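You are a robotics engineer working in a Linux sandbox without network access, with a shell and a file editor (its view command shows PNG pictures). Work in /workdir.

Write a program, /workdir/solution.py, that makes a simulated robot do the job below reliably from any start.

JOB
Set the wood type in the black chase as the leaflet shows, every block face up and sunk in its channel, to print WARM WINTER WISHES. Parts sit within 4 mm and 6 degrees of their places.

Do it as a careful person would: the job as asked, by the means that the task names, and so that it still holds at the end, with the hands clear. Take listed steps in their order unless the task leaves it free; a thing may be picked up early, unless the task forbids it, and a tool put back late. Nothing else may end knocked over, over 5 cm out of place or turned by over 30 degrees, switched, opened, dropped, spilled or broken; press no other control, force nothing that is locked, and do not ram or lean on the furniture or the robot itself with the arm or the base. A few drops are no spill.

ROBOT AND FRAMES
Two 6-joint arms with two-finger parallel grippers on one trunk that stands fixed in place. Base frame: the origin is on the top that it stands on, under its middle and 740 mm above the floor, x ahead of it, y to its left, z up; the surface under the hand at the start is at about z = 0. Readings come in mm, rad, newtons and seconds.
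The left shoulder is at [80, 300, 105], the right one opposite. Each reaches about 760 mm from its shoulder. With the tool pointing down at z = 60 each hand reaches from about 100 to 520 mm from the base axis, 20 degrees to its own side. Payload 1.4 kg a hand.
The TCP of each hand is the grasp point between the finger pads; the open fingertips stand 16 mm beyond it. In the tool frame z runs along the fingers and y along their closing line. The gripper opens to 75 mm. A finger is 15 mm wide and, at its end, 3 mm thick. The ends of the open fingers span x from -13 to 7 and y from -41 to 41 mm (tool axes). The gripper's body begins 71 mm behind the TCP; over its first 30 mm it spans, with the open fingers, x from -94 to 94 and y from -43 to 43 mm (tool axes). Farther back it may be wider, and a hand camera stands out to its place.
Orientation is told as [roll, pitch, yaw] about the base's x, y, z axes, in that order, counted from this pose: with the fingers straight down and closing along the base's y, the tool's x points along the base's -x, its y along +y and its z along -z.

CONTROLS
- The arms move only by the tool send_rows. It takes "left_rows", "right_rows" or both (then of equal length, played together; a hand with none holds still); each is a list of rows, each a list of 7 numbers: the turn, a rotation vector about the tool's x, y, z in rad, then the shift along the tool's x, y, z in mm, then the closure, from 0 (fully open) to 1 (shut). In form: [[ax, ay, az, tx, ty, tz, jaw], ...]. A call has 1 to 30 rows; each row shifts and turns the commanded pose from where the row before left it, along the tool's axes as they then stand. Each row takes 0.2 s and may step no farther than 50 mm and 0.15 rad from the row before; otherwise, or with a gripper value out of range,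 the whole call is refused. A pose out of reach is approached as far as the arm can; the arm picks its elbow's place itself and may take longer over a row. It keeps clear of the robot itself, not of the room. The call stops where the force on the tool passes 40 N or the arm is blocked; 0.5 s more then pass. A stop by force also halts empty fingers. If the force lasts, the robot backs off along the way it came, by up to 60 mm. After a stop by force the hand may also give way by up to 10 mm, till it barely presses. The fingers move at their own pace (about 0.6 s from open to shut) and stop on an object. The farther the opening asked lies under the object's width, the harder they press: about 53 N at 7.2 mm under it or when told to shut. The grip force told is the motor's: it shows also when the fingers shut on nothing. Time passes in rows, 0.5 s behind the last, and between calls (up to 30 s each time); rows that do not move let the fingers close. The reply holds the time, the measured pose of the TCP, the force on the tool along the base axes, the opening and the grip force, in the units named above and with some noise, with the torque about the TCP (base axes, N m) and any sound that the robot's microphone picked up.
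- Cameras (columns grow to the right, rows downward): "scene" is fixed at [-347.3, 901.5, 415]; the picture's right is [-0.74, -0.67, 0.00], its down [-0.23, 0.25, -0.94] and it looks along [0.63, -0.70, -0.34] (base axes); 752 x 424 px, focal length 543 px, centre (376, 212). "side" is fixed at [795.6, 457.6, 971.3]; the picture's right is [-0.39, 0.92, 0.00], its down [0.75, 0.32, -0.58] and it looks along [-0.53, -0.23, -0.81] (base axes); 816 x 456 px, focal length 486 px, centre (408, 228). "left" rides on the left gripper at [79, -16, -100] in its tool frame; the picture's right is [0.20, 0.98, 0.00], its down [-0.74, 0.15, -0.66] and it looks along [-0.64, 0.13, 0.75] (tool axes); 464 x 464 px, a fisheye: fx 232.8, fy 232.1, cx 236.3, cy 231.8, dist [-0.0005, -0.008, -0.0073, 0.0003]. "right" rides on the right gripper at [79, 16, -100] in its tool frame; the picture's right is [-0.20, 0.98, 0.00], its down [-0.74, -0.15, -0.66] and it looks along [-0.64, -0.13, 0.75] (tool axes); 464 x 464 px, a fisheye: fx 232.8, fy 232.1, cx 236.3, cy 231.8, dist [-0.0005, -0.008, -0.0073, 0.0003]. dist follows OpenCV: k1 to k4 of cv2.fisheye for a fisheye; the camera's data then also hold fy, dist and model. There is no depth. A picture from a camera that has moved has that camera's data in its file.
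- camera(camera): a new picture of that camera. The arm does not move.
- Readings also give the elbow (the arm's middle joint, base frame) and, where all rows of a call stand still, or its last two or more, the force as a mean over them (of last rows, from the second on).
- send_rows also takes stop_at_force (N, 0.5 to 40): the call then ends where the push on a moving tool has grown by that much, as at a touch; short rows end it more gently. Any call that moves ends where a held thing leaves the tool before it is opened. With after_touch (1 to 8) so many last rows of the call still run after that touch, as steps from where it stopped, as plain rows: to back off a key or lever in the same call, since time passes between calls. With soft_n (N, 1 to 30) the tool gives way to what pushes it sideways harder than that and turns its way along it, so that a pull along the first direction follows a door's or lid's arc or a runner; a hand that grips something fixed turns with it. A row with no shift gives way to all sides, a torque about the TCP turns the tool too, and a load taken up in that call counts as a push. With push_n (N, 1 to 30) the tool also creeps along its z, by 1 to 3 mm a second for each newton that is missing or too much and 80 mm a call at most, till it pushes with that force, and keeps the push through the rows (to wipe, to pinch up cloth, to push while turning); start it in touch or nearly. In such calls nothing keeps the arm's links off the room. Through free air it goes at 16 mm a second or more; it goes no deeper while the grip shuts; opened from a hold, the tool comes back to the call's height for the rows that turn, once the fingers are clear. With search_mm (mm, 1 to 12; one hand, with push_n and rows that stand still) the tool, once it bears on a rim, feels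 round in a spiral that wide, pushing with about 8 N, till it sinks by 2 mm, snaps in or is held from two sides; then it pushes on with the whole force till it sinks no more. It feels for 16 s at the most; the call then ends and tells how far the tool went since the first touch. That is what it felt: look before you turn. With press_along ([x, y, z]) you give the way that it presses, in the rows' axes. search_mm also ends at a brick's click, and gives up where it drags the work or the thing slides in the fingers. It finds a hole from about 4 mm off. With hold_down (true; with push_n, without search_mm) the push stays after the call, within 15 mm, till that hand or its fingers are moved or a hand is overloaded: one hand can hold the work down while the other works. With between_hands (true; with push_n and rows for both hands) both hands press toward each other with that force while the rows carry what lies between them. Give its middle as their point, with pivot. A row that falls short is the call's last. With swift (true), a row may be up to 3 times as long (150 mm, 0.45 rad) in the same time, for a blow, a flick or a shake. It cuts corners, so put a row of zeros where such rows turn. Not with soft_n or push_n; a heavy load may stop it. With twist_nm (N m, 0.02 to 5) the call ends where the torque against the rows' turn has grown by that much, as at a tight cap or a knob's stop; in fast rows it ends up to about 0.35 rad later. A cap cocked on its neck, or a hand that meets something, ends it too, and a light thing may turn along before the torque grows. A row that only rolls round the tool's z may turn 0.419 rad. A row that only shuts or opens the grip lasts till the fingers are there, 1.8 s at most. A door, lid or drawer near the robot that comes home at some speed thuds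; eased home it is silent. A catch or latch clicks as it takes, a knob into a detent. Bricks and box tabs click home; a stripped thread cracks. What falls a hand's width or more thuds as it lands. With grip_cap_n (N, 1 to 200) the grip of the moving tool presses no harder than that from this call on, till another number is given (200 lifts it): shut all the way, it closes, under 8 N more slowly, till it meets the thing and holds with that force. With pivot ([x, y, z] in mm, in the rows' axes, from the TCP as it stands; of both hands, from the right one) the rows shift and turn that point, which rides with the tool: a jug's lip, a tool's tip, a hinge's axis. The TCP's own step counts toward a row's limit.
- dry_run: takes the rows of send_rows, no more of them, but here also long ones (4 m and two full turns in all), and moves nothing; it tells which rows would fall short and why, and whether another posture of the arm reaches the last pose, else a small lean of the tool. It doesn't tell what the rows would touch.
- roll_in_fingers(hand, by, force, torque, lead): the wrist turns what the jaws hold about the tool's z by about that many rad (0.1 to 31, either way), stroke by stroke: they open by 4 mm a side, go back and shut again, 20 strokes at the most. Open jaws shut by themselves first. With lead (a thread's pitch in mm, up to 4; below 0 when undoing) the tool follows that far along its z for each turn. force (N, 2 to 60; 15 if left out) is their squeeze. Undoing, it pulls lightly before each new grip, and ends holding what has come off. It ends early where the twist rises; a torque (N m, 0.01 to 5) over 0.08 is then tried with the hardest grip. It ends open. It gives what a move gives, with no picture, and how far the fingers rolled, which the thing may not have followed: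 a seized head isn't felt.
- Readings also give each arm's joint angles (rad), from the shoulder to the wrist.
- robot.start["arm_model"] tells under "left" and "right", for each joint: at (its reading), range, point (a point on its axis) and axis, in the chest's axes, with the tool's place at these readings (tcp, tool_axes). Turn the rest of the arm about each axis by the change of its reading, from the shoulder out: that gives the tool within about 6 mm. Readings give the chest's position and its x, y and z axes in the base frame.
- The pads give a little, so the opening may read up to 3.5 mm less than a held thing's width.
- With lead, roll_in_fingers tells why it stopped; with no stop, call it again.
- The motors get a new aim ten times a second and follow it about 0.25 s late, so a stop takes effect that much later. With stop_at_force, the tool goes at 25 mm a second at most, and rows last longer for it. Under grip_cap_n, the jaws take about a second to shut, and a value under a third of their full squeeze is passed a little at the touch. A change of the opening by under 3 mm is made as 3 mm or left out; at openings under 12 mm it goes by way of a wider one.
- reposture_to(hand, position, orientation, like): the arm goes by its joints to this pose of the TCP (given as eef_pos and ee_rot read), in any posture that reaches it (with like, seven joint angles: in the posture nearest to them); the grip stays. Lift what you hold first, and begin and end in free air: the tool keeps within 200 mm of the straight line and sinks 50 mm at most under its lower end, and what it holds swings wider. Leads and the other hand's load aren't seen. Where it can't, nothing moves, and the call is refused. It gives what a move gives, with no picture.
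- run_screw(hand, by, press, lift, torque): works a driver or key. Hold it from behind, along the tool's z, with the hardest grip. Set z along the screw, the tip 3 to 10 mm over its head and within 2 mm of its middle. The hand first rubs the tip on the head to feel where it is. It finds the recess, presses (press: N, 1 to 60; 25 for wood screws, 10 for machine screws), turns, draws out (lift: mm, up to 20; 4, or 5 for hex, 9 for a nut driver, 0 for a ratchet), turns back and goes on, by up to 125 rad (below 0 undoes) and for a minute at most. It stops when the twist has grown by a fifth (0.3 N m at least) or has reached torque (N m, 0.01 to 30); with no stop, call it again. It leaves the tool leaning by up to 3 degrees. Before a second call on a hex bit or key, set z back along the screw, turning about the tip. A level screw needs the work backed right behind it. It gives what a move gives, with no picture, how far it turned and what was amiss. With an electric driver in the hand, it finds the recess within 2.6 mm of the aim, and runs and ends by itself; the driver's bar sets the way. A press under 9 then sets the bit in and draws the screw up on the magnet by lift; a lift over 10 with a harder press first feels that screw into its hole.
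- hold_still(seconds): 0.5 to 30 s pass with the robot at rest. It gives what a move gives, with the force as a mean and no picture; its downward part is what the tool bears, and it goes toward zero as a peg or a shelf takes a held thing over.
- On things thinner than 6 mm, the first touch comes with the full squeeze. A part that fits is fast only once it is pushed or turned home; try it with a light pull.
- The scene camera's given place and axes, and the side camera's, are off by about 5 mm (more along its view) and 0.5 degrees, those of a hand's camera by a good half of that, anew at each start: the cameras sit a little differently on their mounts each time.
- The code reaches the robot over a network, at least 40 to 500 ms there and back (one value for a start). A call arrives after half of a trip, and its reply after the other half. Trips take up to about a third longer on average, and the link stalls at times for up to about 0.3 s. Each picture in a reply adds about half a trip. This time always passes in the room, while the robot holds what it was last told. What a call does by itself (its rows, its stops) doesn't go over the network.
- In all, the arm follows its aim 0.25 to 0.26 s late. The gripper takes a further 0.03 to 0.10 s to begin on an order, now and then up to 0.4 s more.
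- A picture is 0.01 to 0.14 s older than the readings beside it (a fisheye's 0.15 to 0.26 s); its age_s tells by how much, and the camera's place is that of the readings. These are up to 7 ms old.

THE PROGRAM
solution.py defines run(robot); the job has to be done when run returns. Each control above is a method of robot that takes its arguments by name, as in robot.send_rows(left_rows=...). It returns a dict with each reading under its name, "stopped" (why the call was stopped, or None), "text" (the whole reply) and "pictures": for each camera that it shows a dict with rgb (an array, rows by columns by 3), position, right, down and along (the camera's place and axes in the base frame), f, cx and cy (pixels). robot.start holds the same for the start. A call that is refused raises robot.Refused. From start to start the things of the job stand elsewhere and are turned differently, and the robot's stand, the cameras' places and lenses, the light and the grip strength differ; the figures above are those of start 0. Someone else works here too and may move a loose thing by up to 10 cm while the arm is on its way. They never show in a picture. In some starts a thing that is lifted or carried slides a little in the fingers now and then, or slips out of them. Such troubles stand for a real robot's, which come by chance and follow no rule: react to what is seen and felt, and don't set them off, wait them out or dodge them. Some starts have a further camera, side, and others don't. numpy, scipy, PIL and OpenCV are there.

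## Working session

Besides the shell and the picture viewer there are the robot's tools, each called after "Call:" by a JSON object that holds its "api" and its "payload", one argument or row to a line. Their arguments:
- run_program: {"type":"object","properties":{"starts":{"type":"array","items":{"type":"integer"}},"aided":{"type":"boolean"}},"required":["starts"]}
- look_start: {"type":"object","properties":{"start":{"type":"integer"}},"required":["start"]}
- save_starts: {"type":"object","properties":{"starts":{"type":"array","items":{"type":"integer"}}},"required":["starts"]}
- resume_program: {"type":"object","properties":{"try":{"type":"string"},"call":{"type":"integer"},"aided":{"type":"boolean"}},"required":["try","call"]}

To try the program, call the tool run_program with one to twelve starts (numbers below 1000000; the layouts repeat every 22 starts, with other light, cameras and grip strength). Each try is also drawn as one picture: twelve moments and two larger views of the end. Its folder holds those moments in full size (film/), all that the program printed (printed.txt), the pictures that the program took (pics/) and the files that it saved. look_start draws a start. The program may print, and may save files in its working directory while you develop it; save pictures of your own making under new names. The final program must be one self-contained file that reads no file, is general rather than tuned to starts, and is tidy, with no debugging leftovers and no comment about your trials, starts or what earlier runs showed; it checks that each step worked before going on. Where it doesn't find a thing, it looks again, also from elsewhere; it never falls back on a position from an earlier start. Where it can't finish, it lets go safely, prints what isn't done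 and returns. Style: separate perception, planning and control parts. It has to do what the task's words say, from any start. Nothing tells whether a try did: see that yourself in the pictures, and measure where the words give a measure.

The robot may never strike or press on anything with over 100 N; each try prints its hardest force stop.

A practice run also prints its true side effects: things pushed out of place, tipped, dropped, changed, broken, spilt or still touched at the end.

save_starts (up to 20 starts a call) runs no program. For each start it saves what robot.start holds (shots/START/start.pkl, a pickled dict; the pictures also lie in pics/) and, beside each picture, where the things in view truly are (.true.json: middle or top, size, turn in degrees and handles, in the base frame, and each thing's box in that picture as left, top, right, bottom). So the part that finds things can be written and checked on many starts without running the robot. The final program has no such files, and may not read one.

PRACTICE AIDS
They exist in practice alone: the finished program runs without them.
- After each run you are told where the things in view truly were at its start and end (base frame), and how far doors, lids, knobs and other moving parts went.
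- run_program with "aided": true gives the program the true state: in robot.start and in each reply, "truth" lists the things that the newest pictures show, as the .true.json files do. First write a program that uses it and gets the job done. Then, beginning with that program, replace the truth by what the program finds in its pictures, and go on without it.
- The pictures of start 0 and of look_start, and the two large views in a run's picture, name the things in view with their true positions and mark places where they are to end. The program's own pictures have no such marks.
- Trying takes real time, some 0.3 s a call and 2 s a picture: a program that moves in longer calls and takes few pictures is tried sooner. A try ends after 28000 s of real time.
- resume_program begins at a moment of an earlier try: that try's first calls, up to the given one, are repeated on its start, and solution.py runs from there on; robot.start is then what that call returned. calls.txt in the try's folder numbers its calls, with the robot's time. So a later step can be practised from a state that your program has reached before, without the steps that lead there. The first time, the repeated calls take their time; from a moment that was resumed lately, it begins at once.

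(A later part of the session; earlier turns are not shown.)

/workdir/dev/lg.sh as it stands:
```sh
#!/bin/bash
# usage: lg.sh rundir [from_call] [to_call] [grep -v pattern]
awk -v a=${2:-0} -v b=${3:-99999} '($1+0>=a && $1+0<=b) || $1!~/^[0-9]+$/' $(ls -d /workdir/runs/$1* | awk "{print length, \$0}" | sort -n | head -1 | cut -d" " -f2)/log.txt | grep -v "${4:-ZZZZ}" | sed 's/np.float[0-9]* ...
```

Call:
{"api": "run_program", "payload": {
  "starts": [69,70,71,75,54,77,34,57,59,60,61,41],
  "aided": true
}}

```text
start 69: the program ran to its end; ended at 1327 s after 771 calls; force stops 0; side effects: none; picture: runs/026_start69/film.png
truly, at the start (base frame, mm): diamond border block middle [408.0, 126.0, 12.0], turned -4.0 degrees; diamond border block middle [520.0, -508.0, 12.0], turned 105.0 degrees; star block middle [67.0, -443.0, 12.0], turned 20.0 degrees; letter w block middle [272.0, -385.0, 12.0], turned 116.0 degrees; letter a block middle [164.0, -376.0, 12.0], turned 120.0 degrees; letter r block middle [157.0, -120.0, 12.0], turned -126.0 degrees; letter m block middle [219.0, 67.0, 12.0], turned 127.0 degrees; star block middle [332.0, -517.0, 12.0], turned -122.0 degrees; letter w block middle [186.0, 145.0, 12.0], turned 5.0 degrees; letter i block middle [351.0, -361.0, 12.0], turned 115.0 degrees; letter n block middle [143.0, -267.0, 12.0], turned 163.0 degrees; letter t block middle [303.0, -450.0, 12.0], turned -125.0 degrees; letter e block middle [195.0, 219.0, 12.0], turned -81.0 degrees; letter r block middle [223.0, -15.0, 12.0], turned -70.0 degrees; letter w block middle [461.0, 29.0, 12.0], turned -175.0 degrees; letter i block middle [85.0, -70.0, 12.0], turned 170.0 degrees
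truly, at the end (base frame, mm): diamond border block middle [233.0, -180.0, 15.0], turned -90.0 degrees; diamond border block middle [437.0, -179.0, 15.0], turned -90.0 degrees; star block middle [391.0, -95.0, 15.0], turned -90.0 degrees; letter w block middle [391.0, -232.0, 15.0], turned -90.0 degrees; letter a block middle [390.0, -195.0, 15.0], turned -90.0 degrees; letter r block middle [391.0, -162.0, 15.0], turned -90.0 degrees; letter m block middle [391.0, -127.0, 15.0], turned -90.0 degrees; star block middle [391.0, -265.0, 15.0], turned -90.0 degrees; letter w block middle [335.0, -249.0, 15.0], turned -90.0 degrees; letter i block middle [336.0, -219.0, 15.0], turned -90.0 degrees; letter n block middle [336.0, -194.0, 15.0], turned -90.0 degrees; letter t block middle [336.0, -160.0, 15.0], turned -90.0 degrees; letter e block middle [195.0, 219.0, 12.0], turned -81.0 degrees; letter r block middle [336.0, -104.0, 15.0], turned -90.0 degrees; letter w block middle [279.0, -242.0, 15.0], turned -90.0 degrees; letter i block middle [279.0, -198.0, 11.0], turned -100.0 degrees
I of WISHES: the block does not sit in its place; trying again
I of WISHES: the block is not in the fingers; trying again
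Not done: the I of WISHES could not be set. Still open: I of WISHES, S of WISHES, H of WISHES, E of WISHES, S of WISHES.

start 70: the program ran to its end; ended at 1254 s after 875 calls; force stops 0; side effects: none; picture: runs/026_start70/film.png
truly, at the start (base frame, mm): diamond border block middle [487.0, 363.0, 12.0], turned 2.0 degrees; diamond border block middle [370.0, -323.0, 12.0], turned -18.0 degrees; star block middle [291.0, -198.0, 12.0], turned 81.0 degrees; letter w block middle [301.0, -405.0, 12.0], turned -108.0 degrees; letter a block middle [172.0, -188.0, 12.0], turned 17.0 degrees; letter r block middle [441.0, 273.0, 12.0], turned -83.0 degrees; letter m block middle [280.0, 456.0, 12.0], turned 30.0 degrees; star block middle [441.0, -186.0, 12.0], turned -62.0 degrees; letter w block middle [374.0, 448.0, 12.0], turned -107.0 degrees; letter i block middle [539.0, -223.0, 12.0], turned -130.0 degrees; letter n block middle [374.0, -224.0, 12.0], turned 61.0 degrees; letter t block middle [159.0, -280.0, 12.0], turned -29.0 degrees; letter e block middle [440.0, 213.0, 12.0], turned -157.0 degrees; letter r block middle [574.0, 300.0, 12.0], turned -14.0 degrees; letter w block middle [331.0, 263.0, 12.0], turned -136.0 degrees; letter i block middle [281.0, 199.0, 12.0], turned -28.0 degrees
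truly, at the end (base frame, mm): diamond border block middle [437.0, 19.0, 15.0], turned -90.0 degrees; diamond border block middle [233.0, 19.0, 15.0], turned 90.0 degrees; star block middle [390.0, -65.0, 15.0], turned 90.0 degrees; letter w block middle [390.0, -32.0, 15.0], turned -90.0 degrees; letter a block middle [390.0, 5.0, 15.0], turned -90.0 degrees; letter r block middle [390.0, 38.0, 15.0], turned -90.0 degrees; letter m block middle [391.0, 73.0, 15.0], turned -90.0 degrees; star block middle [390.0, 105.0, 15.0], turned -90.0 degrees; letter w block middle [279.0, -42.0, 15.0], turned -90.0 degrees; letter i block middle [280.0, -12.0, 15.0], turned -90.0 degrees; letter n block middle [335.0, 6.0, 15.0], turned -90.0 degrees; letter t block middle [334.0, 40.0, 15.0], turned -90.0 degrees; letter e block middle [280.0, 64.0, 15.0], turned -90.0 degrees; letter r block middle [335.0, 96.0, 15.0], turned -91.0 degrees; letter w block middle [334.0, -49.0, 15.0], turned -90.0 degrees; letter i block middle [335.0, -19.0, 15.0], turned -90.0 degrees
The form is set.

start 71: the program ran to its end; ended at 1200 s after 743 calls; force stops 0; side effects: none; picture: runs/026_start71/film.png
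truly, at the start (base frame, mm): diamond border block middle [450.0, 451.0, 12.0], turned -105.0 degrees; diamond border block middle [555.0, -248.0, 12.0], turned 44.0 degrees; star block middle [175.0, -224.0, 12.0], turned 7.0 degrees; letter w block middle [267.0, -360.0, 12.0], turned 0.0 degrees; letter a block middle [125.0, -28.0, 12.0], turned -88.0 degrees; letter r block middle [124.0, 558.0, 12.0], turned 134.0 degrees; letter m block middle [98.0, 484.0, 12.0], turned -35.0 degrees; star block middle [30.0, -119.0, 12.0], turned 30.0 degrees; letter w block middle [348.0, 379.0, 12.0], turned -79.0 degrees; letter i block middle [357.0, -207.0, 12.0], turned -95.0 degrees; letter n block middle [144.0, 170.0, 12.0], turned -76.0 degrees; letter t block middle [248.0, -49.0, 12.0], turned -68.0 degrees; letter e block middle [389.0, 315.0, 12.0], turned -92.0 degrees; letter r block middle [225.0, 442.0, 12.0], turned -57.0 degrees; letter w block middle [602.0, 357.0, 12.0], turned -161.0 degrees; letter i block middle [322.0, 437.0, 12.0], turned -89.0 degrees
truly, at the end (base frame, mm): diamond border block middle [437.0, 120.0, 15.0], turned 90.0 degrees; diamond border block middle [232.0, 119.0, 15.0], turned 90.0 degrees; star block middle [391.0, 35.0, 15.0], turned 90.0 degrees; letter w block middle [335.0, 51.0, 15.0], turned -90.0 degrees; letter a block middle [391.0, 105.0, 15.0], turned -90.0 degrees; letter r block middle [390.0, 138.0, 15.0], turned -90.0 degrees; letter m block middle [391.0, 173.0, 15.0], turned -90.0 degrees; star block middle [390.0, 205.0, 15.0], turned -90.0 degrees; letter w block middle [390.0, 68.0, 15.0], turned -90.0 degrees; letter i block middle [279.0, 88.0, 15.0], turned -90.0 degrees; letter n block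 middle [335.0, 106.0, 15.0], turned -90.0 degrees; letter t block middle [335.0, 141.0, 15.0], turned -90.0 degrees; letter e block middle [335.0, 168.0, 15.0], turned -90.0 degrees; letter r block middle [335.0, 196.0, 15.0], turned -90.0 degrees; letter w block middle [280.0, 58.0, 15.0], turned -90.0 degrees; letter i block middle [334.0, 81.0, 15.0], turned 90.0 degrees
The form is set.

start 75: the program ran to its end; ended at 1315 s after 874 calls; force stops 0; side effects: none; picture: runs/026_start75/film.png
truly, at the start (base frame, mm): diamond border block middle [399.0, 46.0, 12.0], turned 101.0 degrees; diamond border block middle [436.0, -498.0, 12.0], turned -87.0 degrees; star block middle [385.0, -392.0, 12.0], turned -135.0 degrees; letter w block middle [228.0, -649.0, 12.0], turned 103.0 degrees; letter a block middle [221.0, -444.0, 12.0], turned -54.0 degrees; letter r block middle [535.0, 121.0, 12.0], turned 78.0 degrees; letter m block middle [147.0, -95.0, 12.0], turned 160.0 degrees; star block middle [237.0, -386.0, 12.0], turned -121.0 degrees; letter w block middle [432.0, 214.0, 12.0], turned -152.0 degrees; letter i block middle [114.0, -504.0, 12.0], turned -178.0 degrees; letter n block middle [300.0, -548.0, 12.0], turned -132.0 degrees; letter t block middle [374.0, -588.0, 12.0], turned -39.0 degrees; letter e block middle [349.0, 193.0, 12.0], turned 126.0 degrees; letter r block middle [262.0, 17.0, 12.0], turned -1.0 degrees; letter w block middle [108.0, -21.0, 12.0], turned 125.0 degrees; letter i block middle [548.0, 69.0, 12.0], turned 98.0 degrees
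truly, at the end (base frame, mm): diamond border block middle [233.0, -181.0, 15.0], turned 90.0 degrees; diamond border block middle [437.0, -181.0, 15.0], turned 90.0 degrees; star block middle [390.0, -95.0, 15.0], turned -90.0 degrees; letter w block middle [391.0, -232.0, 15.0], turned -90.0 degrees; letter a block middle [390.0, -195.0, 15.0], turned -90.0 degrees; letter r block middle [335.0, -104.0, 15.0], turned -90.0 degrees; letter m block middle [391.0, -127.0, 15.0], turned -90.0 degrees; star block middle [391.0, -265.0, 15.0], turned 90.0 degrees; letter w block middle [280.0, -242.0, 15.0], turned -90.0 degrees; letter i block middle [336.0, -219.0, 15.0], turned 90.0 degrees; letter n block middle [336.0, -194.0, 15.0], turned -90.0 degrees; letter t block middle [335.0, -159.0, 15.0], turned -90.0 degrees; letter e block middle [334.0, -132.0, 15.0], turned -90.0 degrees; letter r block middle [390.0, -162.0, 15.0], turned -90.0 degrees; letter w block middle [335.0, -249.0, 15.0], turned -90.0 degrees; letter i block middle [280.0, -212.0, 15.0], turned -90.0 degrees
W of WINTER: the right arm would come too near the robot itself; trying again
W of WINTER: the right arm stopped short: out of reach; trying again
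H of WISHES: no free way leads there; trying again
H of WISHES: no free way leads there; trying again
H of WISHES: no free way leads there; trying again
H of WISHES: no free way leads there; trying again
The form is set.

start 54: the program ran to its end; ended at 1271 s after 885 calls; force stops 0; side effects: none; picture: runs/026_start54/film.png
truly, at the start (base frame, mm): diamond border block middle [452.0, 372.0, 12.0], turned 74.0 degrees; diamond border block middle [431.0, -282.0, 12.0], turned -95.0 degrees; star block middle [275.0, -149.0, 12.0], turned -99.0 degrees; letter w block middle [201.0, -303.0, 12.0], turned 38.0 degrees; letter a block middle [521.0, -266.0, 12.0], turned -47.0 degrees; letter r block middle [338.0, 289.0, 12.0], turned 136.0 degrees; letter m block middle [57.0, 114.0, 12.0], turned 62.0 degrees; star block middle [335.0, -271.0, 12.0], turned -82.0 degrees; letter w block middle [548.0, 319.0, 12.0], turned -113.0 degrees; letter i block middle [275.0, -268.0, 12.0], turned -114.0 degrees; letter n block middle [434.0, -444.0, 12.0], turned -23.0 degrees; letter t block middle [83.0, -10.0, 12.0], turned 180.0 degrees; letter e block middle [132.0, 187.0, 12.0], turned -90.0 degrees; letter r block middle [181.0, 402.0, 12.0], turned -116.0 degrees; letter w block middle [322.0, 193.0, 12.0], turned 139.0 degrees; letter i block middle [346.0, 422.0, 12.0], turned 153.0 degrees
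truly, at the end (base frame, mm): diamond border block middle [437.0, 19.0, 15.0], turned -90.0 degrees; diamond border block middle [232.0, 19.0, 15.0], turned -90.0 degrees; star block middle [390.0, 105.0, 15.0], turned -90.0 degrees; letter w block middle [390.0, -32.0, 15.0], turned -90.0 degrees; letter a block middle [390.0, 5.0, 15.0], turned -90.0 degrees; letter r block middle [390.0, 38.0, 15.0], turned -91.0 degrees; letter m block middle [391.0, 73.0, 15.0], turned -90.0 degrees; star block middle [391.0, -65.0, 15.0], turned 90.0 degrees; letter w block middle [279.0, -42.0, 15.0], turned -90.0 degrees; letter i block middle [335.0, -19.0, 15.0], turned -90.0 degrees; letter n block middle [335.0, 6.0, 15.0], turned -90.0 degrees; letter t block middle [334.0, 41.0, 15.0], turned -90.0 degrees; letter e block middle [279.0, 64.0, 15.0], turned -90.0 degrees; letter r block middle [334.0, 96.0, 15.0], turned -90.0 degrees; letter w block middle [335.0, -49.0, 15.0], turned -90.0 degrees; letter i block middle [279.0, -12.0, 15.0], turned 90.0 degrees
The form is set.

start 77: the program ran to its end; ended at 1152 s after 814 calls; force stops 0; side effects: none; picture: runs/026_start77/film.png
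truly, at the start (base frame, mm): diamond border block middle [446.0, 237.0, 12.0], turned 120.0 degrees; diamond border block middle [476.0, -486.0, 12.0], turned 148.0 degrees; star block middle [288.0, -309.0, 12.0], turned 8.0 degrees; letter w block middle [346.0, -358.0, 12.0], turned 72.0 degrees; letter a block middle [157.0, -175.0, 12.0], turned -78.0 degrees; letter r block middle [36.0, 80.0, 12.0], turned -14.0 degrees; letter m block middle [269.0, 251.0, 12.0], turned -86.0 degrees; star block middle [475.0, -387.0, 12.0], turned -176.0 degrees; letter w block middle [341.0, 154.0, 12.0], turned -100.0 degrees; letter i block middle [119.0, -414.0, 12.0], turned 114.0 degrees; letter n block middle [260.0, -536.0, 12.0], turned 163.0 degrees; letter t block middle [250.0, -366.0, 12.0], turned -16.0 degrees; letter e block middle [151.0, 89.0, 12.0], turned 34.0 degrees; letter r block middle [85.0, 19.0, 12.0], turned 97.0 degrees; letter w block middle [86.0, -95.0, 12.0], turned 95.0 degrees; letter i block middle [206.0, 96.0, 12.0], turned 58.0 degrees
truly, at the end (base frame, mm): diamond border block middle [233.0, -81.0, 15.0], turned 90.0 degrees; diamond border block middle [437.0, -81.0, 15.0], turned -90.0 degrees; star block middle [391.0, -165.0, 15.0], turned 90.0 degrees; letter w block middle [391.0, -132.0, 15.0], turned -90.0 degrees; letter a block middle [390.0, -95.0, 15.0], turned -90.0 degrees; letter r block middle [335.0, -4.0, 15.0], turned -91.0 degrees; letter m block middle [391.0, -27.0, 15.0], turned -90.0 degrees; star block middle [390.0, 5.0, 15.0], turned -90.0 degrees; letter w block middle [280.0, -142.0, 15.0], turned -90.0 degrees; letter i block middle [280.0, -112.0, 15.0], turned -90.0 degrees; letter n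 block middle [334.0, -94.0, 15.0], turned -90.0 degrees; letter t block middle [335.0, -60.0, 15.0], turned -91.0 degrees; letter e block middle [335.0, -32.0, 15.0], turned -91.0 degrees; letter r block middle [390.0, -62.0, 15.0], turned -90.0 degrees; letter w block middle [335.0, -149.0, 15.0], turned -90.0 degrees; letter i block middle [336.0, -119.0, 15.0], turned 90.0 degrees
W of WINTER: the fingers did not get down beside the block; trying again
The form is set.

start 34: the program ran to its end; ended at 1231 s after 737 calls; force stops 0; side effects: none; picture: runs/026_start34/film.png
truly, at the start (base frame, mm): diamond border block middle [438.0, 278.0, 12.0], turned -90.0 degrees; diamond border block middle [523.0, -298.0, 12.0], turned 139.0 degrees; star block middle [444.0, -405.0, 12.0], turned -120.0 degrees; letter w block middle [297.0, -332.0, 12.0], turned 1.0 degrees; letter a block middle [229.0, -202.0, 12.0], turned -134.0 degrees; letter r block middle [609.0, 291.0, 12.0], turned 86.0 degrees; letter m block middle [169.0, 40.0, 12.0], turned -86.0 degrees; star block middle [100.0, -68.0, 12.0], turned 110.0 degrees; letter w block middle [372.0, 424.0, 12.0], turned 36.0 degrees; letter i block middle [356.0, -176.0, 12.0], turned 134.0 degrees; letter n block middle [105.0, 9.0, 12.0], turned 76.0 degrees; letter t block middle [167.0, -88.0, 12.0], turned -97.0 degrees; letter e block middle [320.0, 171.0, 12.0], turned 79.0 degrees; letter r block middle [155.0, 225.0, 12.0], turned 133.0 degrees; letter w block middle [217.0, 334.0, 12.0], turned 98.0 degrees; letter i block middle [220.0, 178.0, 12.0], turned 24.0 degrees
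truly, at the end (base frame, mm): diamond border block middle [437.0, 19.0, 15.0], turned 90.0 degrees; diamond border block middle [233.0, 19.0, 15.0], turned -90.0 degrees; star block middle [390.0, -65.0, 15.0], turned 90.0 degrees; letter w block middle [280.0, -42.0, 15.0], turned -90.0 degrees; letter a block middle [390.0, 5.0, 15.0], turned -90.0 degrees; letter r block middle [335.0, 96.0, 15.0], turned -90.0 degrees; letter m block middle [391.0, 73.0, 15.0], turned -90.0 degrees; star block middle [390.0, 105.0, 15.0], turned 90.0 degrees; letter w block middle [334.0, -49.0, 15.0], turned -90.0 degrees; letter i block middle [334.0, -19.0, 15.0], turned -90.0 degrees; letter n block middle [335.0, 6.0, 15.0], turned -90.0 degrees; letter t block middle [335.0, 41.0, 15.0], turned -90.0 degrees; letter e block middle [335.0, 68.0, 15.0], turned -90.0 degrees; letter r block middle [390.0, 38.0, 15.0], turned -90.0 degrees; letter w block middle [391.0, -32.0, 15.0], turned -90.0 degrees; letter i block middle [280.0, -12.0, 15.0], turned -90.0 degrees
The form is set.

start 57: the program ran to its end; ended at 1285 s after 836 calls; force stops 0; side effects: none; picture: runs/026_start57/film.png
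truly, at the start (base frame, mm): diamond border block middle [386.0, 114.0, 12.0], turned -2.0 degrees; diamond border block middle [355.0, -476.0, 12.0], turned 17.0 degrees; star block middle [152.0, -351.0, 12.0], turned 21.0 degrees; letter w block middle [423.0, -376.0, 12.0], turned -4.0 degrees; letter a block middle [262.0, -547.0, 12.0], turned -82.0 degrees; letter r block middle [292.0, 177.0, 12.0], turned -83.0 degrees; letter m block middle [123.0, 25.0, 12.0], turned 42.0 degrees; star block middle [310.0, -295.0, 12.0], turned -63.0 degrees; letter w block middle [374.0, 309.0, 12.0], turned 111.0 degrees; letter i block middle [281.0, -225.0, 12.0], turned 89.0 degrees; letter n block middle [117.0, -135.0, 12.0], turned -43.0 degrees; letter t block middle [482.0, -369.0, 12.0], turned 163.0 degrees; letter e block middle [131.0, -64.0, 12.0], turned 27.0 degrees; letter r block middle [144.0, 281.0, 12.0], turned -23.0 degrees; letter w block middle [89.0, 150.0, 12.0], turned -132.0 degrees; letter i block middle [466.0, 73.0, 12.0], turned 70.0 degrees
truly, at the end (base frame, mm): diamond border block middle [233.0, -81.0, 15.0], turned -90.0 degrees; diamond border block middle [437.0, -81.0, 15.0], turned -90.0 degrees; star block middle [390.0, 5.0, 15.0], turned -90.0 degrees; letter w block middle [391.0, -132.0, 15.0], turned -90.0 degrees; letter a block middle [391.0, -95.0, 15.0], turned -90.0 degrees; letter r block middle [391.0, -62.0, 15.0], turned -90.0 degrees; letter m block middle [390.0, -27.0, 15.0], turned -90.0 degrees; star block middle [391.0, -165.0, 15.0], turned 90.0 degrees; letter w block middle [279.0, -142.0, 15.0], turned -90.0 degrees; letter i block middle [334.0, -119.0, 15.0], turned -90.0 degrees; letter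 n block middle [334.0, -94.0, 15.0], turned -90.0 degrees; letter t block middle [336.0, -59.0, 15.0], turned -90.0 degrees; letter e block middle [280.0, -36.0, 15.0], turned -90.0 degrees; letter r block middle [335.0, -4.0, 15.0], turned -90.0 degrees; letter w block middle [335.0, -149.0, 15.0], turned -90.0 degrees; letter i block middle [280.0, -112.0, 15.0], turned 90.0 degrees
The form is set.

start 59: the program did not end by itself; ended at 643 s after 329 calls; force stops 0; side effects: none; picture: runs/026_start59/film.png
truly, at the start (base frame, mm): diamond border block middle [472.0, 538.0, 12.0], turned -120.0 degrees; diamond border block middle [431.0, -98.0, 12.0], turned -88.0 degrees; star block middle [233.0, -211.0, 12.0], turned -85.0 degrees; letter w block middle [377.0, 36.0, 12.0], turned -72.0 degrees; letter a block middle [105.0, 97.0, 12.0], turned 63.0 degrees; letter r block middle [306.0, 524.0, 12.0], turned 157.0 degrees; letter m block middle [322.0, 458.0, 12.0], turned -82.0 degrees; star block middle [287.0, -12.0, 12.0], turned 175.0 degrees; letter w block middle [266.0, 638.0, 12.0], turned -165.0 degrees; letter i block middle [219.0, -62.0, 12.0], turned 152.0 degrees; letter n block middle [293.0, 71.0, 12.0], turned -101.0 degrees; letter t block middle [201.0, 40.0, 12.0], turned 67.0 degrees; letter e block middle [217.0, 462.0, 12.0], turned -27.0 degrees; letter r block middle [137.0, 576.0, 12.0], turned 91.0 degrees; letter w block middle [324.0, 388.0, 12.0], turned 31.0 degrees; letter i block middle [153.0, 205.0, 12.0], turned -58.0 degrees
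truly, at the end (base frame, mm): diamond border block middle [409.0, 507.0, 21.0], turned -153.0 degrees; diamond border block middle [431.0, -98.0, 12.0], turned -88.0 degrees; star block middle [233.0, -211.0, 12.0], turned -85.0 degrees; letter w block middle [377.0, 36.0, 12.0], turned -72.0 degrees; letter a block middle [105.0, 97.0, 12.0], turned 63.0 degrees; letter r block middle [306.0, 524.0, 12.0], turned 157.0 degrees; letter m block middle [322.0, 458.0, 12.0], turned -82.0 degrees; star block middle [287.0, -12.0, 12.0], turned 175.0 degrees; letter w block middle [266.0, 638.0, 12.0], turned -165.0 degrees; letter i block middle [219.0, -62.0, 12.0], turned 152.0 degrees; letter n block middle [293.0, 71.0, 12.0], turned -101.0 degrees; letter t block middle [201.0, 40.0, 12.0], turned 67.0 degrees; letter e block middle [217.0, 462.0, 12.0], turned -27.0 degrees; letter r block middle [137.0, 576.0, 12.0], turned 91.0 degrees; letter w block middle [324.0, 388.0, 12.0], turned 31.0 degrees; letter i block middle [153.0, 205.0, 12.0], turned -58.0 degrees
far border: the left arm stopped short: stopped in row 9 (left hand): the held thing left the tool; the commanded pose is now the measured one; trying again

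start 60: the program ran to its end; ended at 1131 s after 830 calls; force stops 0; side effects: none; picture: runs/026_start60/film.png
truly, at the start (base frame, mm): diamond border block middle [524.0, 482.0, 12.0], turned 45.0 degrees; diamond border block middle [261.0, -342.0, 12.0], turned -147.0 degrees; star block middle [133.0, 208.0, 12.0], turned -30.0 degrees; letter w block middle [242.0, -97.0, 12.0], turned 49.0 degrees; letter a block middle [378.0, -153.0, 12.0], turned -131.0 degrees; letter r block middle [116.0, 425.0, 12.0], turned -143.0 degrees; letter m block middle [355.0, 447.0, 12.0], turned 73.0 degrees; star block middle [394.0, -79.0, 12.0], turned 163.0 degrees; letter w block middle [286.0, 301.0, 12.0], turned -126.0 degrees; letter i block middle [342.0, -52.0, 12.0], turned -12.0 degrees; letter n block middle [114.0, -116.0, 12.0], turned -163.0 degrees; letter t block middle [463.0, -158.0, 12.0], turned -62.0 degrees; letter e block middle [46.0, 171.0, 12.0], turned -12.0 degrees; letter r block middle [155.0, 564.0, 12.0], turned 15.0 degrees; letter w block middle [336.0, 372.0, 12.0], turned 179.0 degrees; letter i block middle [97.0, 516.0, 12.0], turned -94.0 degrees
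truly, at the end (base frame, mm): diamond border block middle [437.0, 119.0, 15.0], turned -90.0 degrees; diamond border block middle [232.0, 120.0, 15.0], turned -90.0 degrees; star block middle [390.0, 205.0, 15.0], turned -90.0 degrees; letter w block middle [390.0, 68.0, 15.0], turned -90.0 degrees; letter a block middle [390.0, 105.0, 15.0], turned -90.0 degrees; letter r block middle [335.0, 196.0, 15.0], turned -90.0 degrees; letter m block middle [390.0, 173.0, 15.0], turned -90.0 degrees; star block middle [390.0, 35.0, 15.0], turned -90.0 degrees; letter w block middle [335.0, 51.0, 15.0], turned -90.0 degrees; letter i block middle [280.0, 88.0, 15.0], turned 90.0 degrees; letter n block middle [335.0, 106.0, 15.0], turned -90.0 degrees; letter t block middle [335.0, 141.0, 15.0], turned -90.0 degrees; letter e block middle [280.0, 164.0, 15.0], turned -90.0 degrees; letter r block middle [391.0, 138.0, 15.0], turned -90.0 degrees; letter w block middle [279.0, 58.0, 15.0], turned -90.0 degrees; letter i block middle [334.0, 81.0, 15.0], turned 90.0 degrees
The form is set.

start 61: the program ran to its end; ended at 945 s after 254 calls; force stops 0; side effects: none; picture: runs/026_start61/film.png
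truly, at the start (base frame, mm): diamond border block middle [544.0, 314.0, 12.0], turned 159.0 degrees; diamond border block middle [466.0, -359.0, 12.0], turned -79.0 degrees; star block middle [198.0, -394.0, 12.0], turned -33.0 degrees; letter w block middle [373.0, -371.0, 12.0], turned -66.0 degrees; letter a block middle [306.0, -133.0, 12.0], turned 172.0 degrees; letter r block middle [274.0, 303.0, 12.0], turned 177.0 degrees; letter m block middle [182.0, 258.0, 12.0], turned -105.0 degrees; star block middle [120.0, -171.0, 12.0], turned -64.0 degrees; letter w block middle [394.0, 288.0, 12.0], turned 100.0 degrees; letter i block middle [246.0, -273.0, 12.0], turned 97.0 degrees; letter n block middle [149.0, -302.0, 12.0], turned -127.0 degrees; letter t block middle [324.0, -224.0, 12.0], turned -68.0 degrees; letter e block middle [86.0, 105.0, 12.0], turned 53.0 degrees; letter r block middle [148.0, 123.0, 12.0], turned -178.0 degrees; letter w block middle [366.0, 443.0, 12.0], turned -145.0 degrees; letter i block middle [182.0, 347.0, 12.0], turned 106.0 degrees
truly, at the end (base frame, mm): diamond border block middle [544.0, 314.0, 12.0], turned 159.0 degrees; diamond border block middle [437.0, 19.0, 15.0], turned 90.0 degrees; star block middle [198.0, -394.0, 12.0], turned -33.0 degrees; letter w block middle [373.0, -371.0, 12.0], turned -66.0 degrees; letter a block middle [306.0, -133.0, 12.0], turned 172.0 degrees; letter r block middle [274.0, 303.0, 12.0], turned 177.0 degrees; letter m block middle [182.0, 258.0, 12.0], turned -105.0 degrees; star block middle [120.0, -171.0, 12.0], turned -64.0 degrees; letter w block middle [394.0, 288.0, 12.0], turned 100.0 degrees; letter i block middle [246.0, -273.0, 12.0], turned 97.0 degrees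; letter n block middle [149.0, -302.0, 12.0], turned -127.0 degrees; letter t block middle [324.0, -224.0, 12.0], turned -68.0 degrees; letter e block middle [86.0, 105.0, 12.0], turned 53.0 degrees; letter r block middle [148.0, 123.0, 12.0], turned -178.0 degrees; letter w block middle [366.0, 443.0, 12.0], turned -145.0 degrees; letter i block middle [182.0, 347.0, 12.0], turned 106.0 degrees
ain
near border: no free way leads there; trying again
near border: no free way leads there; trying again
near border: no free way leads there; trying again
near border: no free way leads there; trying again
near border: no free way leads there; trying again
near border: no free way leads there; trying again
near border: no free way leads there; trying again
near border: no free way leads there; trying again
near border: no free way leads there; trying again
near border: no free way leads there; trying again
near border: no free way leads there; trying again
near border: no free way leads there; trying again
near border: no free way leads there; trying again
near border: no free way leads there; trying again
near border: no free way leads there; trying again
near border: no free way leads there; trying again
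near border: no free way leads there; trying again
near border: no free way leads there; trying again
near border: no free way leads there; trying again
near border: no free way leads there; trying again
near border: no free way leads there; trying again
near border: no free way leads there; trying again
near border: no free way leads there; trying again
near border: no free way leads there; trying again
near border: no free way leads there; trying again
near border: no free way leads there; trying again
near border: no free way leads there; trying again
near border: no free way leads there; trying again
near border: no free way leads there; trying again
near border: no free way leads there; trying again
near border: no free way leads there; trying again
near border: no free way leads there; trying again
near border: no free way leads there; trying again
near border: no free way leads there; trying again
near border: no free way leads there; trying again
near border: no free way leads there; trying again
near border: no free way leads there; trying again
near border: no free way leads there; trying again
near border: no free way leads there; trying again
near border: no free way leads there; trying again
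near border: no free way leads there; trying again
near border: no free way leads there; trying again
near border: no free way leads there; trying again
Not done: the near border could not be set. Still open: near border, * of *WARM*, W of *WARM*, A of *WARM*, R of *WARM*, M of *WARM*, * of *WARM*, W of WINTER, I of WINTER, N of WINTER, T of WINTER, E of WINTER, R of WINTER, W of WISHES, I of WISHES, S of WISHES, H of WISHES, E of WISHES, S of WISHES.

start 41: the program ran to its end; ended at 1246 s after 825 calls; force stops 0; side effects: none; picture: runs/026_start41/film.png
truly, at the start (base frame, mm): diamond border block middle [509.0, 320.0, 12.0], turned -32.0 degrees; diamond border block middle [606.0, -321.0, 12.0], turned -62.0 degrees; star block middle [156.0, -136.0, 12.0], turned -134.0 degrees; letter w block middle [311.0, -346.0, 12.0], turned -148.0 degrees; letter a block middle [274.0, -439.0, 12.0], turned 51.0 degrees; letter r block middle [435.0, 194.0, 12.0], turned -177.0 degrees; letter m block middle [221.0, 327.0, 12.0], turned 29.0 degrees; star block middle [479.0, -262.0, 12.0], turned 78.0 degrees; letter w block middle [192.0, 181.0, 12.0], turned -150.0 degrees; letter i block middle [169.0, -408.0, 12.0], turned -163.0 degrees; letter n block middle [381.0, -289.0, 12.0], turned -145.0 degrees; letter t block middle [289.0, -238.0, 12.0], turned 132.0 degrees; letter e block middle [134.0, -67.0, 12.0], turned -14.0 degrees; letter r block middle [85.0, 123.0, 12.0], turned -36.0 degrees; letter w block middle [364.0, 181.0, 12.0], turned -60.0 degrees; letter i block middle [374.0, 277.0, 12.0], turned 163.0 degrees
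truly, at the end (base frame, mm): diamond border block middle [438.0, -31.0, 15.0], turned -90.0 degrees; diamond border block middle [232.0, -31.0, 15.0], turned 90.0 degrees; star block middle [390.0, -115.0, 15.0], turned -90.0 degrees; letter w block middle [390.0, -82.0, 15.0], turned -90.0 degrees; letter a block middle [390.0, -45.0, 15.0], turned -90.0 degrees; letter r block middle [334.0, 46.0, 15.0], turned -90.0 degrees; letter m block middle [390.0, 23.0, 15.0], turned -90.0 degrees; star block middle [390.0, 55.0, 15.0], turned -90.0 degrees; letter w block middle [336.0, -99.0, 15.0], turned -90.0 degrees; letter i block middle [335.0, -69.0, 15.0], turned -90.0 degrees; letter n block middle [335.0, -44.0, 15.0], turned -90.0 degrees; letter t block middle [335.0, -9.0, 15.0], turned -90.0 degrees; letter e block middle [336.0, 18.0, 15.0], turned -90.0 degrees; letter r block middle [391.0, -12.0, 15.0], turned -90.0 degrees; letter w block middle [279.0, -92.0, 15.0], turned -90.0 degrees; letter i block middle [279.0, -62.0, 15.0], turned 90.0 degrees
far border: the block is not in the fingers; trying again
near border: the block does not go in; trying again
The form is set.
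```

```bash
cd /workdir/dev; ls ../runs/026_start59; tail -5 ../runs/026_start59/printed.txt; tail -3 ../runs/026_start59/calls.txt | cut -c1-200; W=170 ./lg.sh 026_start59 0 9999 "study\|TEXT\|open\|sight\|   mv\|calib\|chase\|^.\{0,12\}block " | head -90
```

```text
calls.txt
film
film.png
log.txt
pics
printed.txt
solution.py
far border: the left arm stopped short: stopped in row 9 (left hand): the held thing left the tool; the commanded pose is now the measured one; trying again
327 638.9 s dry_run
328 643.0 s send_rows
329 643.1 s camera
 1 0.9 anchor left [-1. -2. 2. -2. 0. -1.]
 2 1.7 anchor right [ 1. -0. 0. -0. 0. 1.]
 35 44.3 fingers ((0.0), ([ 2.35, -0.69, 0.9 , 0. , 0. , 0. ]))
 35 44.3 leaflet (166.8 -4.9 -15.7 | 0.0 0.0 1.1)
 83 134.2 fingers ((0.0), ([-0.42, 1.22, -1.27, -0.01, 0. , 0. ]))
 83 134.2 PLAN far border ('left', 'set', (1.5), '(457.8 544.5 11.5 | 0.0 0.0 60.3)', '->', '(426.4 225.6 15.2 | 0.0 0.0 -89.1)', 'grip', '(-0.7 0.0 15.9 | 180.0 8.6 180.
 98 165.9 STOP stopped in row 9 (left hand): the held thing left the tool; the commanded pose is now the measured one time_s: 165.9 left_eef_pos: [401.4, 483.7, 83.4] lef
 98 165.9 SETBACK <run_path>.Setback: the left arm stopped short: stopped in row 9 (left hand): the held thing left the tool; the commanded pose is now the measured one
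 100 168.0 anchor left [ 2. -17. 16. -14. -2. -0.]
 100 168.0 LOSE = (385.5 481.2 68.3 | 1.3 10.8 13.0)
 101 169.4 SEARCH AGAIN
 101 169.4 HUNT [386. 472. 22.] missing =
 113 186.1 stray = 0.83 (394.9 513.4 22.2 | -81.1 7.5 28.4)
 113 186.1 stray = 0.83 (394.8 513.2 22.1 | -82.2 7.5 28.3)
 113 186.1 stray = 0.83 (394.8 513.3 22.2 | 80.9 -7.3 -151.7)
 113 186.1 FALLEN ('=', '(394.8 513.3 22.2 | 80.9 -7.3 -151.7)') cpu 10.6
 116 200.6 LOSE M (307.7 463.0 11.5 | 0.0 0.0 -81.8)
 126 218.1 stray = 0.83 (393.5 509.9 18.8 | 75.8 -5.1 -151.8)
 126 218.1 stray M 0.57 (379.9 503.0 17.9 | -89.0 4.4 29.5)
 126 218.1 stray = 0.83 (393.4 510.0 16.9 | 76.5 -3.9 -152.0)
 126 218.1 stray M 0.56 (346.1 482.9 23.0 | -81.0 17.8 -145.7)
 126 218.1 stray = 0.83 (393.7 510.1 18.6 | -75.5 4.9 28.1)
 126 218.1 stray M 0.52 (390.4 506.6 18.1 | 82.4 -1.7 31.5)
 126 218.1 FALLEN ('=', '(393.7 510.1 18.6 | -75.5 4.9 28.1)') cpu 18.8
 126 218.1 HUNT [306. 455. 22.] missing M
 138 255.1 stray M 0.37 (349.0 487.6 21.6 | -94.0 3.3 -151.1)
 138 255.1 stray M 0.39 (333.4 478.7 23.0 | -92.4 19.0 -155.7)
 138 255.1 stray M 0.33 (376.4 501.1 17.3 | -90.3 2.2 -153.2)
 138 255.1 FALLEN ('M', '(333.4 478.7 23.0 | -92.4 19.0 -155.7)') cpu 6.6
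 151 281.7 stray M 0.42 (341.8 483.6 21.7 | 86.2 -14.9 -152.0)
 151 281.7 stray M 0.42 (375.5 501.1 23.5 | -88.6 -25.2 27.1)
 151 281.7 stray M 0.31 (406.9 517.7 22.8 | -89.0 -22.9 28.0)
 151 281.7 FALLEN ('M', '(341.8 483.6 21.7 | 86.2 -14.9 -152.0)') cpu 6.8
 243 446.9 HUNT [429. 531. 22.] missing =
 257 472.1 stray = 0.86 (393.9 513.9 18.1 | -77.9 5.1 27.6)
 257 472.1 stray = 0.86 (394.2 513.6 19.3 | -77.2 5.7 27.9)
 257 472.1 stray = 0.86 (394.1 513.6 19.2 | 78.0 -5.7 -152.2)
 257 472.1 FALLEN ('=', '(394.2 513.6 19.3 | -77.2 5.7 27.9)') cpu 14.2
 260 490.8 LOSE M (305.6 462.8 11.5 | 0.0 0.0 -80.9)
 270 510.9 stray = 0.78 (395.3 511.0 22.3 | -80.0 7.4 28.2)
 270 510.9 stray = 0.78 (395.8 511.2 22.1 | -80.5 7.2 28.4)
 270 510.9 stray = 0.78 (394.8 510.9 22.4 | 78.5 -7.2 -151.7)
 270 510.9 FALLEN ('=', '(394.8 510.9 22.4 | 78.5 -7.2 -151.7)') cpu 14.0
 270 510.9 HUNT [306. 455. 22.] missing M
 282 544.3 stray M 0.31 (332.1 477.7 27.3 | -91.2 16.2 -151.1)
 282 544.3 stray M 0.29 (382.8 504.0 17.2 | -88.7 1.4 -152.7)
 282 544.3 stray M 0.3 (328.0 476.8 22.4 | -95.7 -1.3 -151.6)
 282 544.3 FALLEN ('M', '(332.1 477.7 27.3 | -91.2 16.2 -151.1)') cpu 8.8
 315 614.6 HUNT [388. 512. 22.] missing =
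 329 643.0 stray = 0.74 (394.2 511.6 21.5 | 86.6 -8.0 -151.6)
 329 643.0 stray = 0.74 (394.6 511.9 21.8 | -84.3 8.0 28.7)
```

```bash
cd /workdir/dev; for d in ../runs/026*; do echo $d $(grep "END cpu" $d/log.txt); done
```

```text
../runs/026_start34 737 1230.5 END cpu 185 pics 98
../runs/026_start41 825 1246.3 END cpu 100 pics 106
../runs/026_start54 885 1271.3 END cpu 99 pics 113
../runs/026_start57 836 1284.6 END cpu 101 pics 109
../runs/026_start59
../runs/026_start60 830 1131.2 END cpu 92 pics 101
../runs/026_start61 254 944.5 END cpu 627 pics 19
../runs/026_start69 771 1326.5 END cpu 393 pics 117
../runs/026_start70 875 1253.4 END cpu 89 pics 108
../runs/026_start71 743 1199.4 END cpu 85 pics 92
../runs/026_start75 874 1314.6 END cpu 161 pics 109
../runs/026_start77 814 1151.5 END cpu 94 pics 98
```

```bash
free -m; nproc; cat /sys/fs/cgroup/memory.max /sys/fs/cgroup/memory.peak /sys/fs/cgroup/memory.events 2>/dev/null; df -h /workdir | tail -1; du -sh /workdir/runs; cat /workdir/src/g_stray.py
```

```text
               total        used        free      shared  buff/cache   available
Mem:            3984         361        3362          13         491        3623
Swap:              0           0           0
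2
/dev/vda        252G  6.8G   75G   9% /
4.9G	/workdir/runs

# ---- Fallen blocks: find what the known things do not explain, and fit a box to that in several pictures ----

TABLE, STEEL, IRON, MARK, RAIL, RAIL_SIDE, WOOD_TOP, WOOD_SIDE, PALE, INK, ANYTHING = range(11)

# How these look beside the table: log brightness, yellowness and redness, each from and to.
LOOKS = np.float32([
    [(-0.35, 0.15), (-0.05, 0.1), (-0.05, 0.05)], [(-1.3, 0.55), (-0.05, 0.12), (-0.05, 0.05)],
    [(-2.0, -0.25), (-0.05, 0.12), (-0.05, 0.05)], [(-0.7, 0.2), (0.5, 1.3), (0.2, 0.7)],
    [(-0.3, 0.12), (0.52, 0.75), (-0.1, 0.0)], [(-2.0, -0.7), (0.3, 0.9), (-0.1, 0.05)],
    [(0.15, 0.7), (0.42, 0.7), (-0.1, 0.0)], [(-1.0, -0.15), (0.48, 0.8), (-0.12, 0.0)],
    [(0.05, 0.6), (0.22, 0.42), (-0.1, 0.0)], [(-2.2, -0.25), (-0.3, 0.25), (-0.5, 0.05)],
    [(-9, 9), (-9, 9), (-9, 9)]])
LOOK_AXES = np.float32([[1 / 3, 1, 0.5], [1 / 3, 0, -1], [1 / 3, -1, 0.5]])
LOOK_SPREAD = np.float32([0.25, 0.22, 0.15])
PLAIN_LIGHT = {TABLE: 0.0, RAIL: -0.03, PALE: 0.33}

QUARTER_TURNS = np.array([to_pose(np.r_[0, 0, 0, vector]) for vector in Rotation.create_group("O").as_rotvec()]).round()


def box_between(frame, *spans):
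    low, high = np.transpose(spans)
    return frame @ shift(*(low + high) / 2), (high - low) / 2


def chase_solids(chase):
    """The parts of the chase: look, pose and half sizes."""
    (length, breadth), (inner, end), depth = CHASE_OUTSIDE, CHASE_INSIDE, (-CHASE_TOP, 0)
    parts = [(MARK, RED_MARK[:2], (-RED_MARK[2], RED_MARK[2]), (-1, 0.2)),
             (STEEL, (-inner, inner), (-end, end), (-CHASE_TOP, -CHANNEL_DEPTH))]
    for sign in (1, -1):
        parts += [(IRON, sorted((sign * inner, sign * length)), (-breadth, breadth), depth)]
        parts += [(RAIL, sorted((sign * low, sign * high)), (-end, end), depth) for low, high in RAILS]
        parts += [(IRON, (-inner, inner), sorted((sign * end, sign * breadth)), depth)]
        parts += [(IRON, (x - RAILS[0][0], x + RAILS[0][0]), sorted((sign * half, sign * end)), depth)
                  for step in STEPS for x, half, _ in step if half < end]
    return [(look, *box_between(chase, *spans)) for look, *spans in parts]


def cast_rays(view, solids):
    """Per pixel, the distance and the look of what it should show. The look of a solid may be a block's sort."""
    eye, rays = view.pose[:3, 3], view.lens.rays @ view.pose[:3, :3].T
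    distance, looks = np.full(rays.shape[:2], 600.0), np.full(rays.shape[:2], ANYTHING)
    for look, pose, half in solids:
        toward = pose[:3, 3] - eye
        hit = rays @ toward > (np.sqrt(toward @ toward - half @ half) if norm(toward) > norm(half) else -np.inf)
        origin, directions = -toward @ pose[:3, :3], rays[hit] @ pose[:3, :3]
        enter, leave = box_crossing(origin, directions, -half, half)
        nearest = (0 < enter) & (enter < np.minimum(leave, distance[hit]))
        points = (origin + directions * enter[:, None])[nearest]
        hit[hit], top = nearest, points[:, Z] > half[Z] - 0.01
        distance[hit] = enter[nearest]
        if isinstance(look, Sort):
            looks[hit] = np.where(top, np.where(look.inked(points), INK, PALE), WOOD_SIDE)
        else:
            looks[hit] = np.where(top | (look != RAIL), look, RAIL_SIDE)
    return distance, looks


def look_costs(colours, looks):
    """Per look, from 0 to 1, how unlike it the colours are."""
    return np.array([(((colours - np.clip(colours, *limits.T)) / LOOK_SPREAD) ** 2).sum(-1) for limits in looks]).clip(0, 1)


class Evidence:
    """How much better than the known things a stray block explains the pixels of a picture.

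    The gains are for plain wood that faces up, aslant and sideways, then likewise for a shoulder and for ink.
    """

    def __init__(self, view, solids):
        self.view = view
        distance, looks = cast_rays(view, solids)
        self.distance = cv2.dilate(np.float32(distance), np.ones((3, 3)))
        colours = np.log(blur(view.image, 0.5) + 0.03) @ LOOK_AXES
        table = (looks == TABLE) & (view.clear > 0)
        colours -= np.median(colours[table if table.sum() > 500 else view.clear > 0], axis=0)
        light, weight = 0, 0
        for look, plain in PLAIN_LIGHT.items():
            fits = (looks == look) & (np.abs(colours[..., 1] - LOOKS[look, 1].mean()) < 0.15)
            fits = cv2.erode(fits * view.clear, np.ones((3, 3)))
            light, weight = light + fits * np.clip(colours[..., 0] - plain, -0.6, 0.3), weight + fits
        colours[..., 0] -= blur(light, 18) / (blur(weight, 18) + 0.02)
        costs, shaded = (look_costs(colours, LOOKS - np.float32([(darker, 0), (0, 0), (0, 0)])) for darker in (0, 0.5))
        costs[INK] = np.minimum(costs[INK], costs[MARK])
        away = np.array([cv2.distanceTransform(np.uint8(looks != look), cv2.DIST_L2, 3) for look in range(len(LOOKS))])
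        surprise = (np.minimum(costs, shaded + 0.35) + 0.4 * np.maximum(away - 1, 0)).min(0).clip(0, 1)
        up, side, ink = np.minimum(costs[WOOD_TOP], costs[PALE] + 0.3), costs[WOOD_SIDE], costs[INK]
        plain = np.array([up, np.min([up, side, costs[RAIL]], 0) + 0.12, side])
        bare = np.minimum(plain, costs[PALE])
        costs = [*plain, *np.minimum(bare, ink + 0.4), *np.minimum(ink, bare + 0.4)]
        self.gains = np.array([blur(np.float32((surprise - cost) * view.clear * (looks != ANYTHING)), 0.8) for cost in costs])

    def lookup(self, points, kinds):
        """The gains at these points, each of its kind; 0 where they are hidden."""
        pixels = self.view.pixels(points)
        shown = norm(points - self.view.pose[:3, 3], axis=-1) < sample(self.distance, pixels) + 4
        pixels[..., 1] += kinds * self.view.lens.size[1]
        return sample(self.gains.reshape(-1, self.view.lens.size[0]), pixels) * shown


def stray_seeds(evidence, points):
    """The few of these points at which all pictures show something unexplained."""
    scores = []
    for picture in evidence:
        pixels = picture.view.pixels(points)
        odd = sample(blur(np.maximum(picture.gains.max(0), 0), 5), pixels)
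        scores.append(np.where(sample(picture.view.clear, pixels) > 0.99, odd, 0.12))
    score, seeds = np.exp(np.log(np.add(scores, 0.02)).mean(0)), []
    while score.max(initial=0) > 0.2 and len(seeds) < 3:
        seeds.append(points[score.argmax()])
        score[norm((points - seeds[-1])[:, :2], axis=1) < 35] = 0
    return seeds


def stray_support(evidence, sort, poses, solids):
    """How well the pictures agree with a block at each of these poses, and how well it would lie there; 1 at best."""
    points, normals = carry(poses, sort.skin), sort.skin_normals @ np.swapaxes(poses[:, :3, :3], 1, 2)
    kinds = np.digitize(-normals[..., Z], (-0.85, -0.25)) + 3 * (sort.skin_normals[:, Z] > 0) * (1 + sort.inked(sort.skin))
    support = 0
    for picture in evidence:
        rays = picture.view.pose[:3, 3] - points
        facing = (rays * normals).sum(-1) / norm(rays, axis=-1)
        front = facing > 0
        facing[front] *= picture.lookup(points[front], kinds[front])
        support = support + (facing * front * sort.skin_shares).sum(1) * 4 / len(evidence)
    edges = carry(poses, sort.edges)
    gap = np.min([edges[..., Z]] + [box_distance(edges, pose, half) for _, pose, half in solids], 0).min(1)
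    return support - 0.03 * np.maximum(np.abs(gap) - 1, 0)


def fit_stray(evidence, sort, seed, solids):
    """The support and the pose of the block of this sort that fits best about a point: many random climbs at once."""
    random = np.random.default_rng(0)
    solids = [solid for solid in solids if box_distance(seed, *solid[1:]) < 2 * sort.half[X] + 15]
    turns = QUARTER_TURNS[np.abs(QUARTER_TURNS[:, X, X]) >= sort.is_border]
    scale = np.r_[sort.half[X] / 15 if sort.is_border else 1, 1, 1, 0.08, np.full(2, 1.2 / max(sort.half[X], 15))]
    steps = random.normal(size=(4000, 6)) * scale * (7, 7, 7, 3, 3, 0)
    steps[::2, 3:] = 0
    poses = shift(*seed) @ turn(Z, random.uniform(0, 2 * np.pi, 4000)) @ random.choice(turns, 4000) @ to_pose(steps)
    levels = [0] + [pose[2, 3] + half[Z] for look, pose, half in solids if look != ANYTHING]
    poses = shift(z=random.choice(np.unique(np.round(levels)), 4000) - carry(poses, sort.corners)[..., Z].min(1)) @ poses
    for spread, keep in zip(np.geomspace(4, 0.3, 24), [60] * 4 + [30] * 4 + [15] * 3 + [3] + [48] * 4 + [12] * 3 + [4] * 5):
        poses = poses[np.argsort(-stray_support(evidence, sort, poses, solids))[:keep]]
        poses = (poses[:, None] @ turns).reshape(-1, 4, 4) if keep == 3 else poses
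        steps = random.normal(size=(len(poses), 20, 6)) * scale * spread * (random.random((len(poses), 20, 6)) < 0.6)
        trials = poses[:, None] @ to_pose(steps * (np.arange(20) > 0)[:, None])
        support = stray_support(evidence, sort, trials.reshape(-1, 4, 4), solids).reshape(len(poses), -1)
        poses = trials[np.arange(len(poses)), support.argmax(1)]
    return support.max(), poses[support.max(1).argmax()]
```

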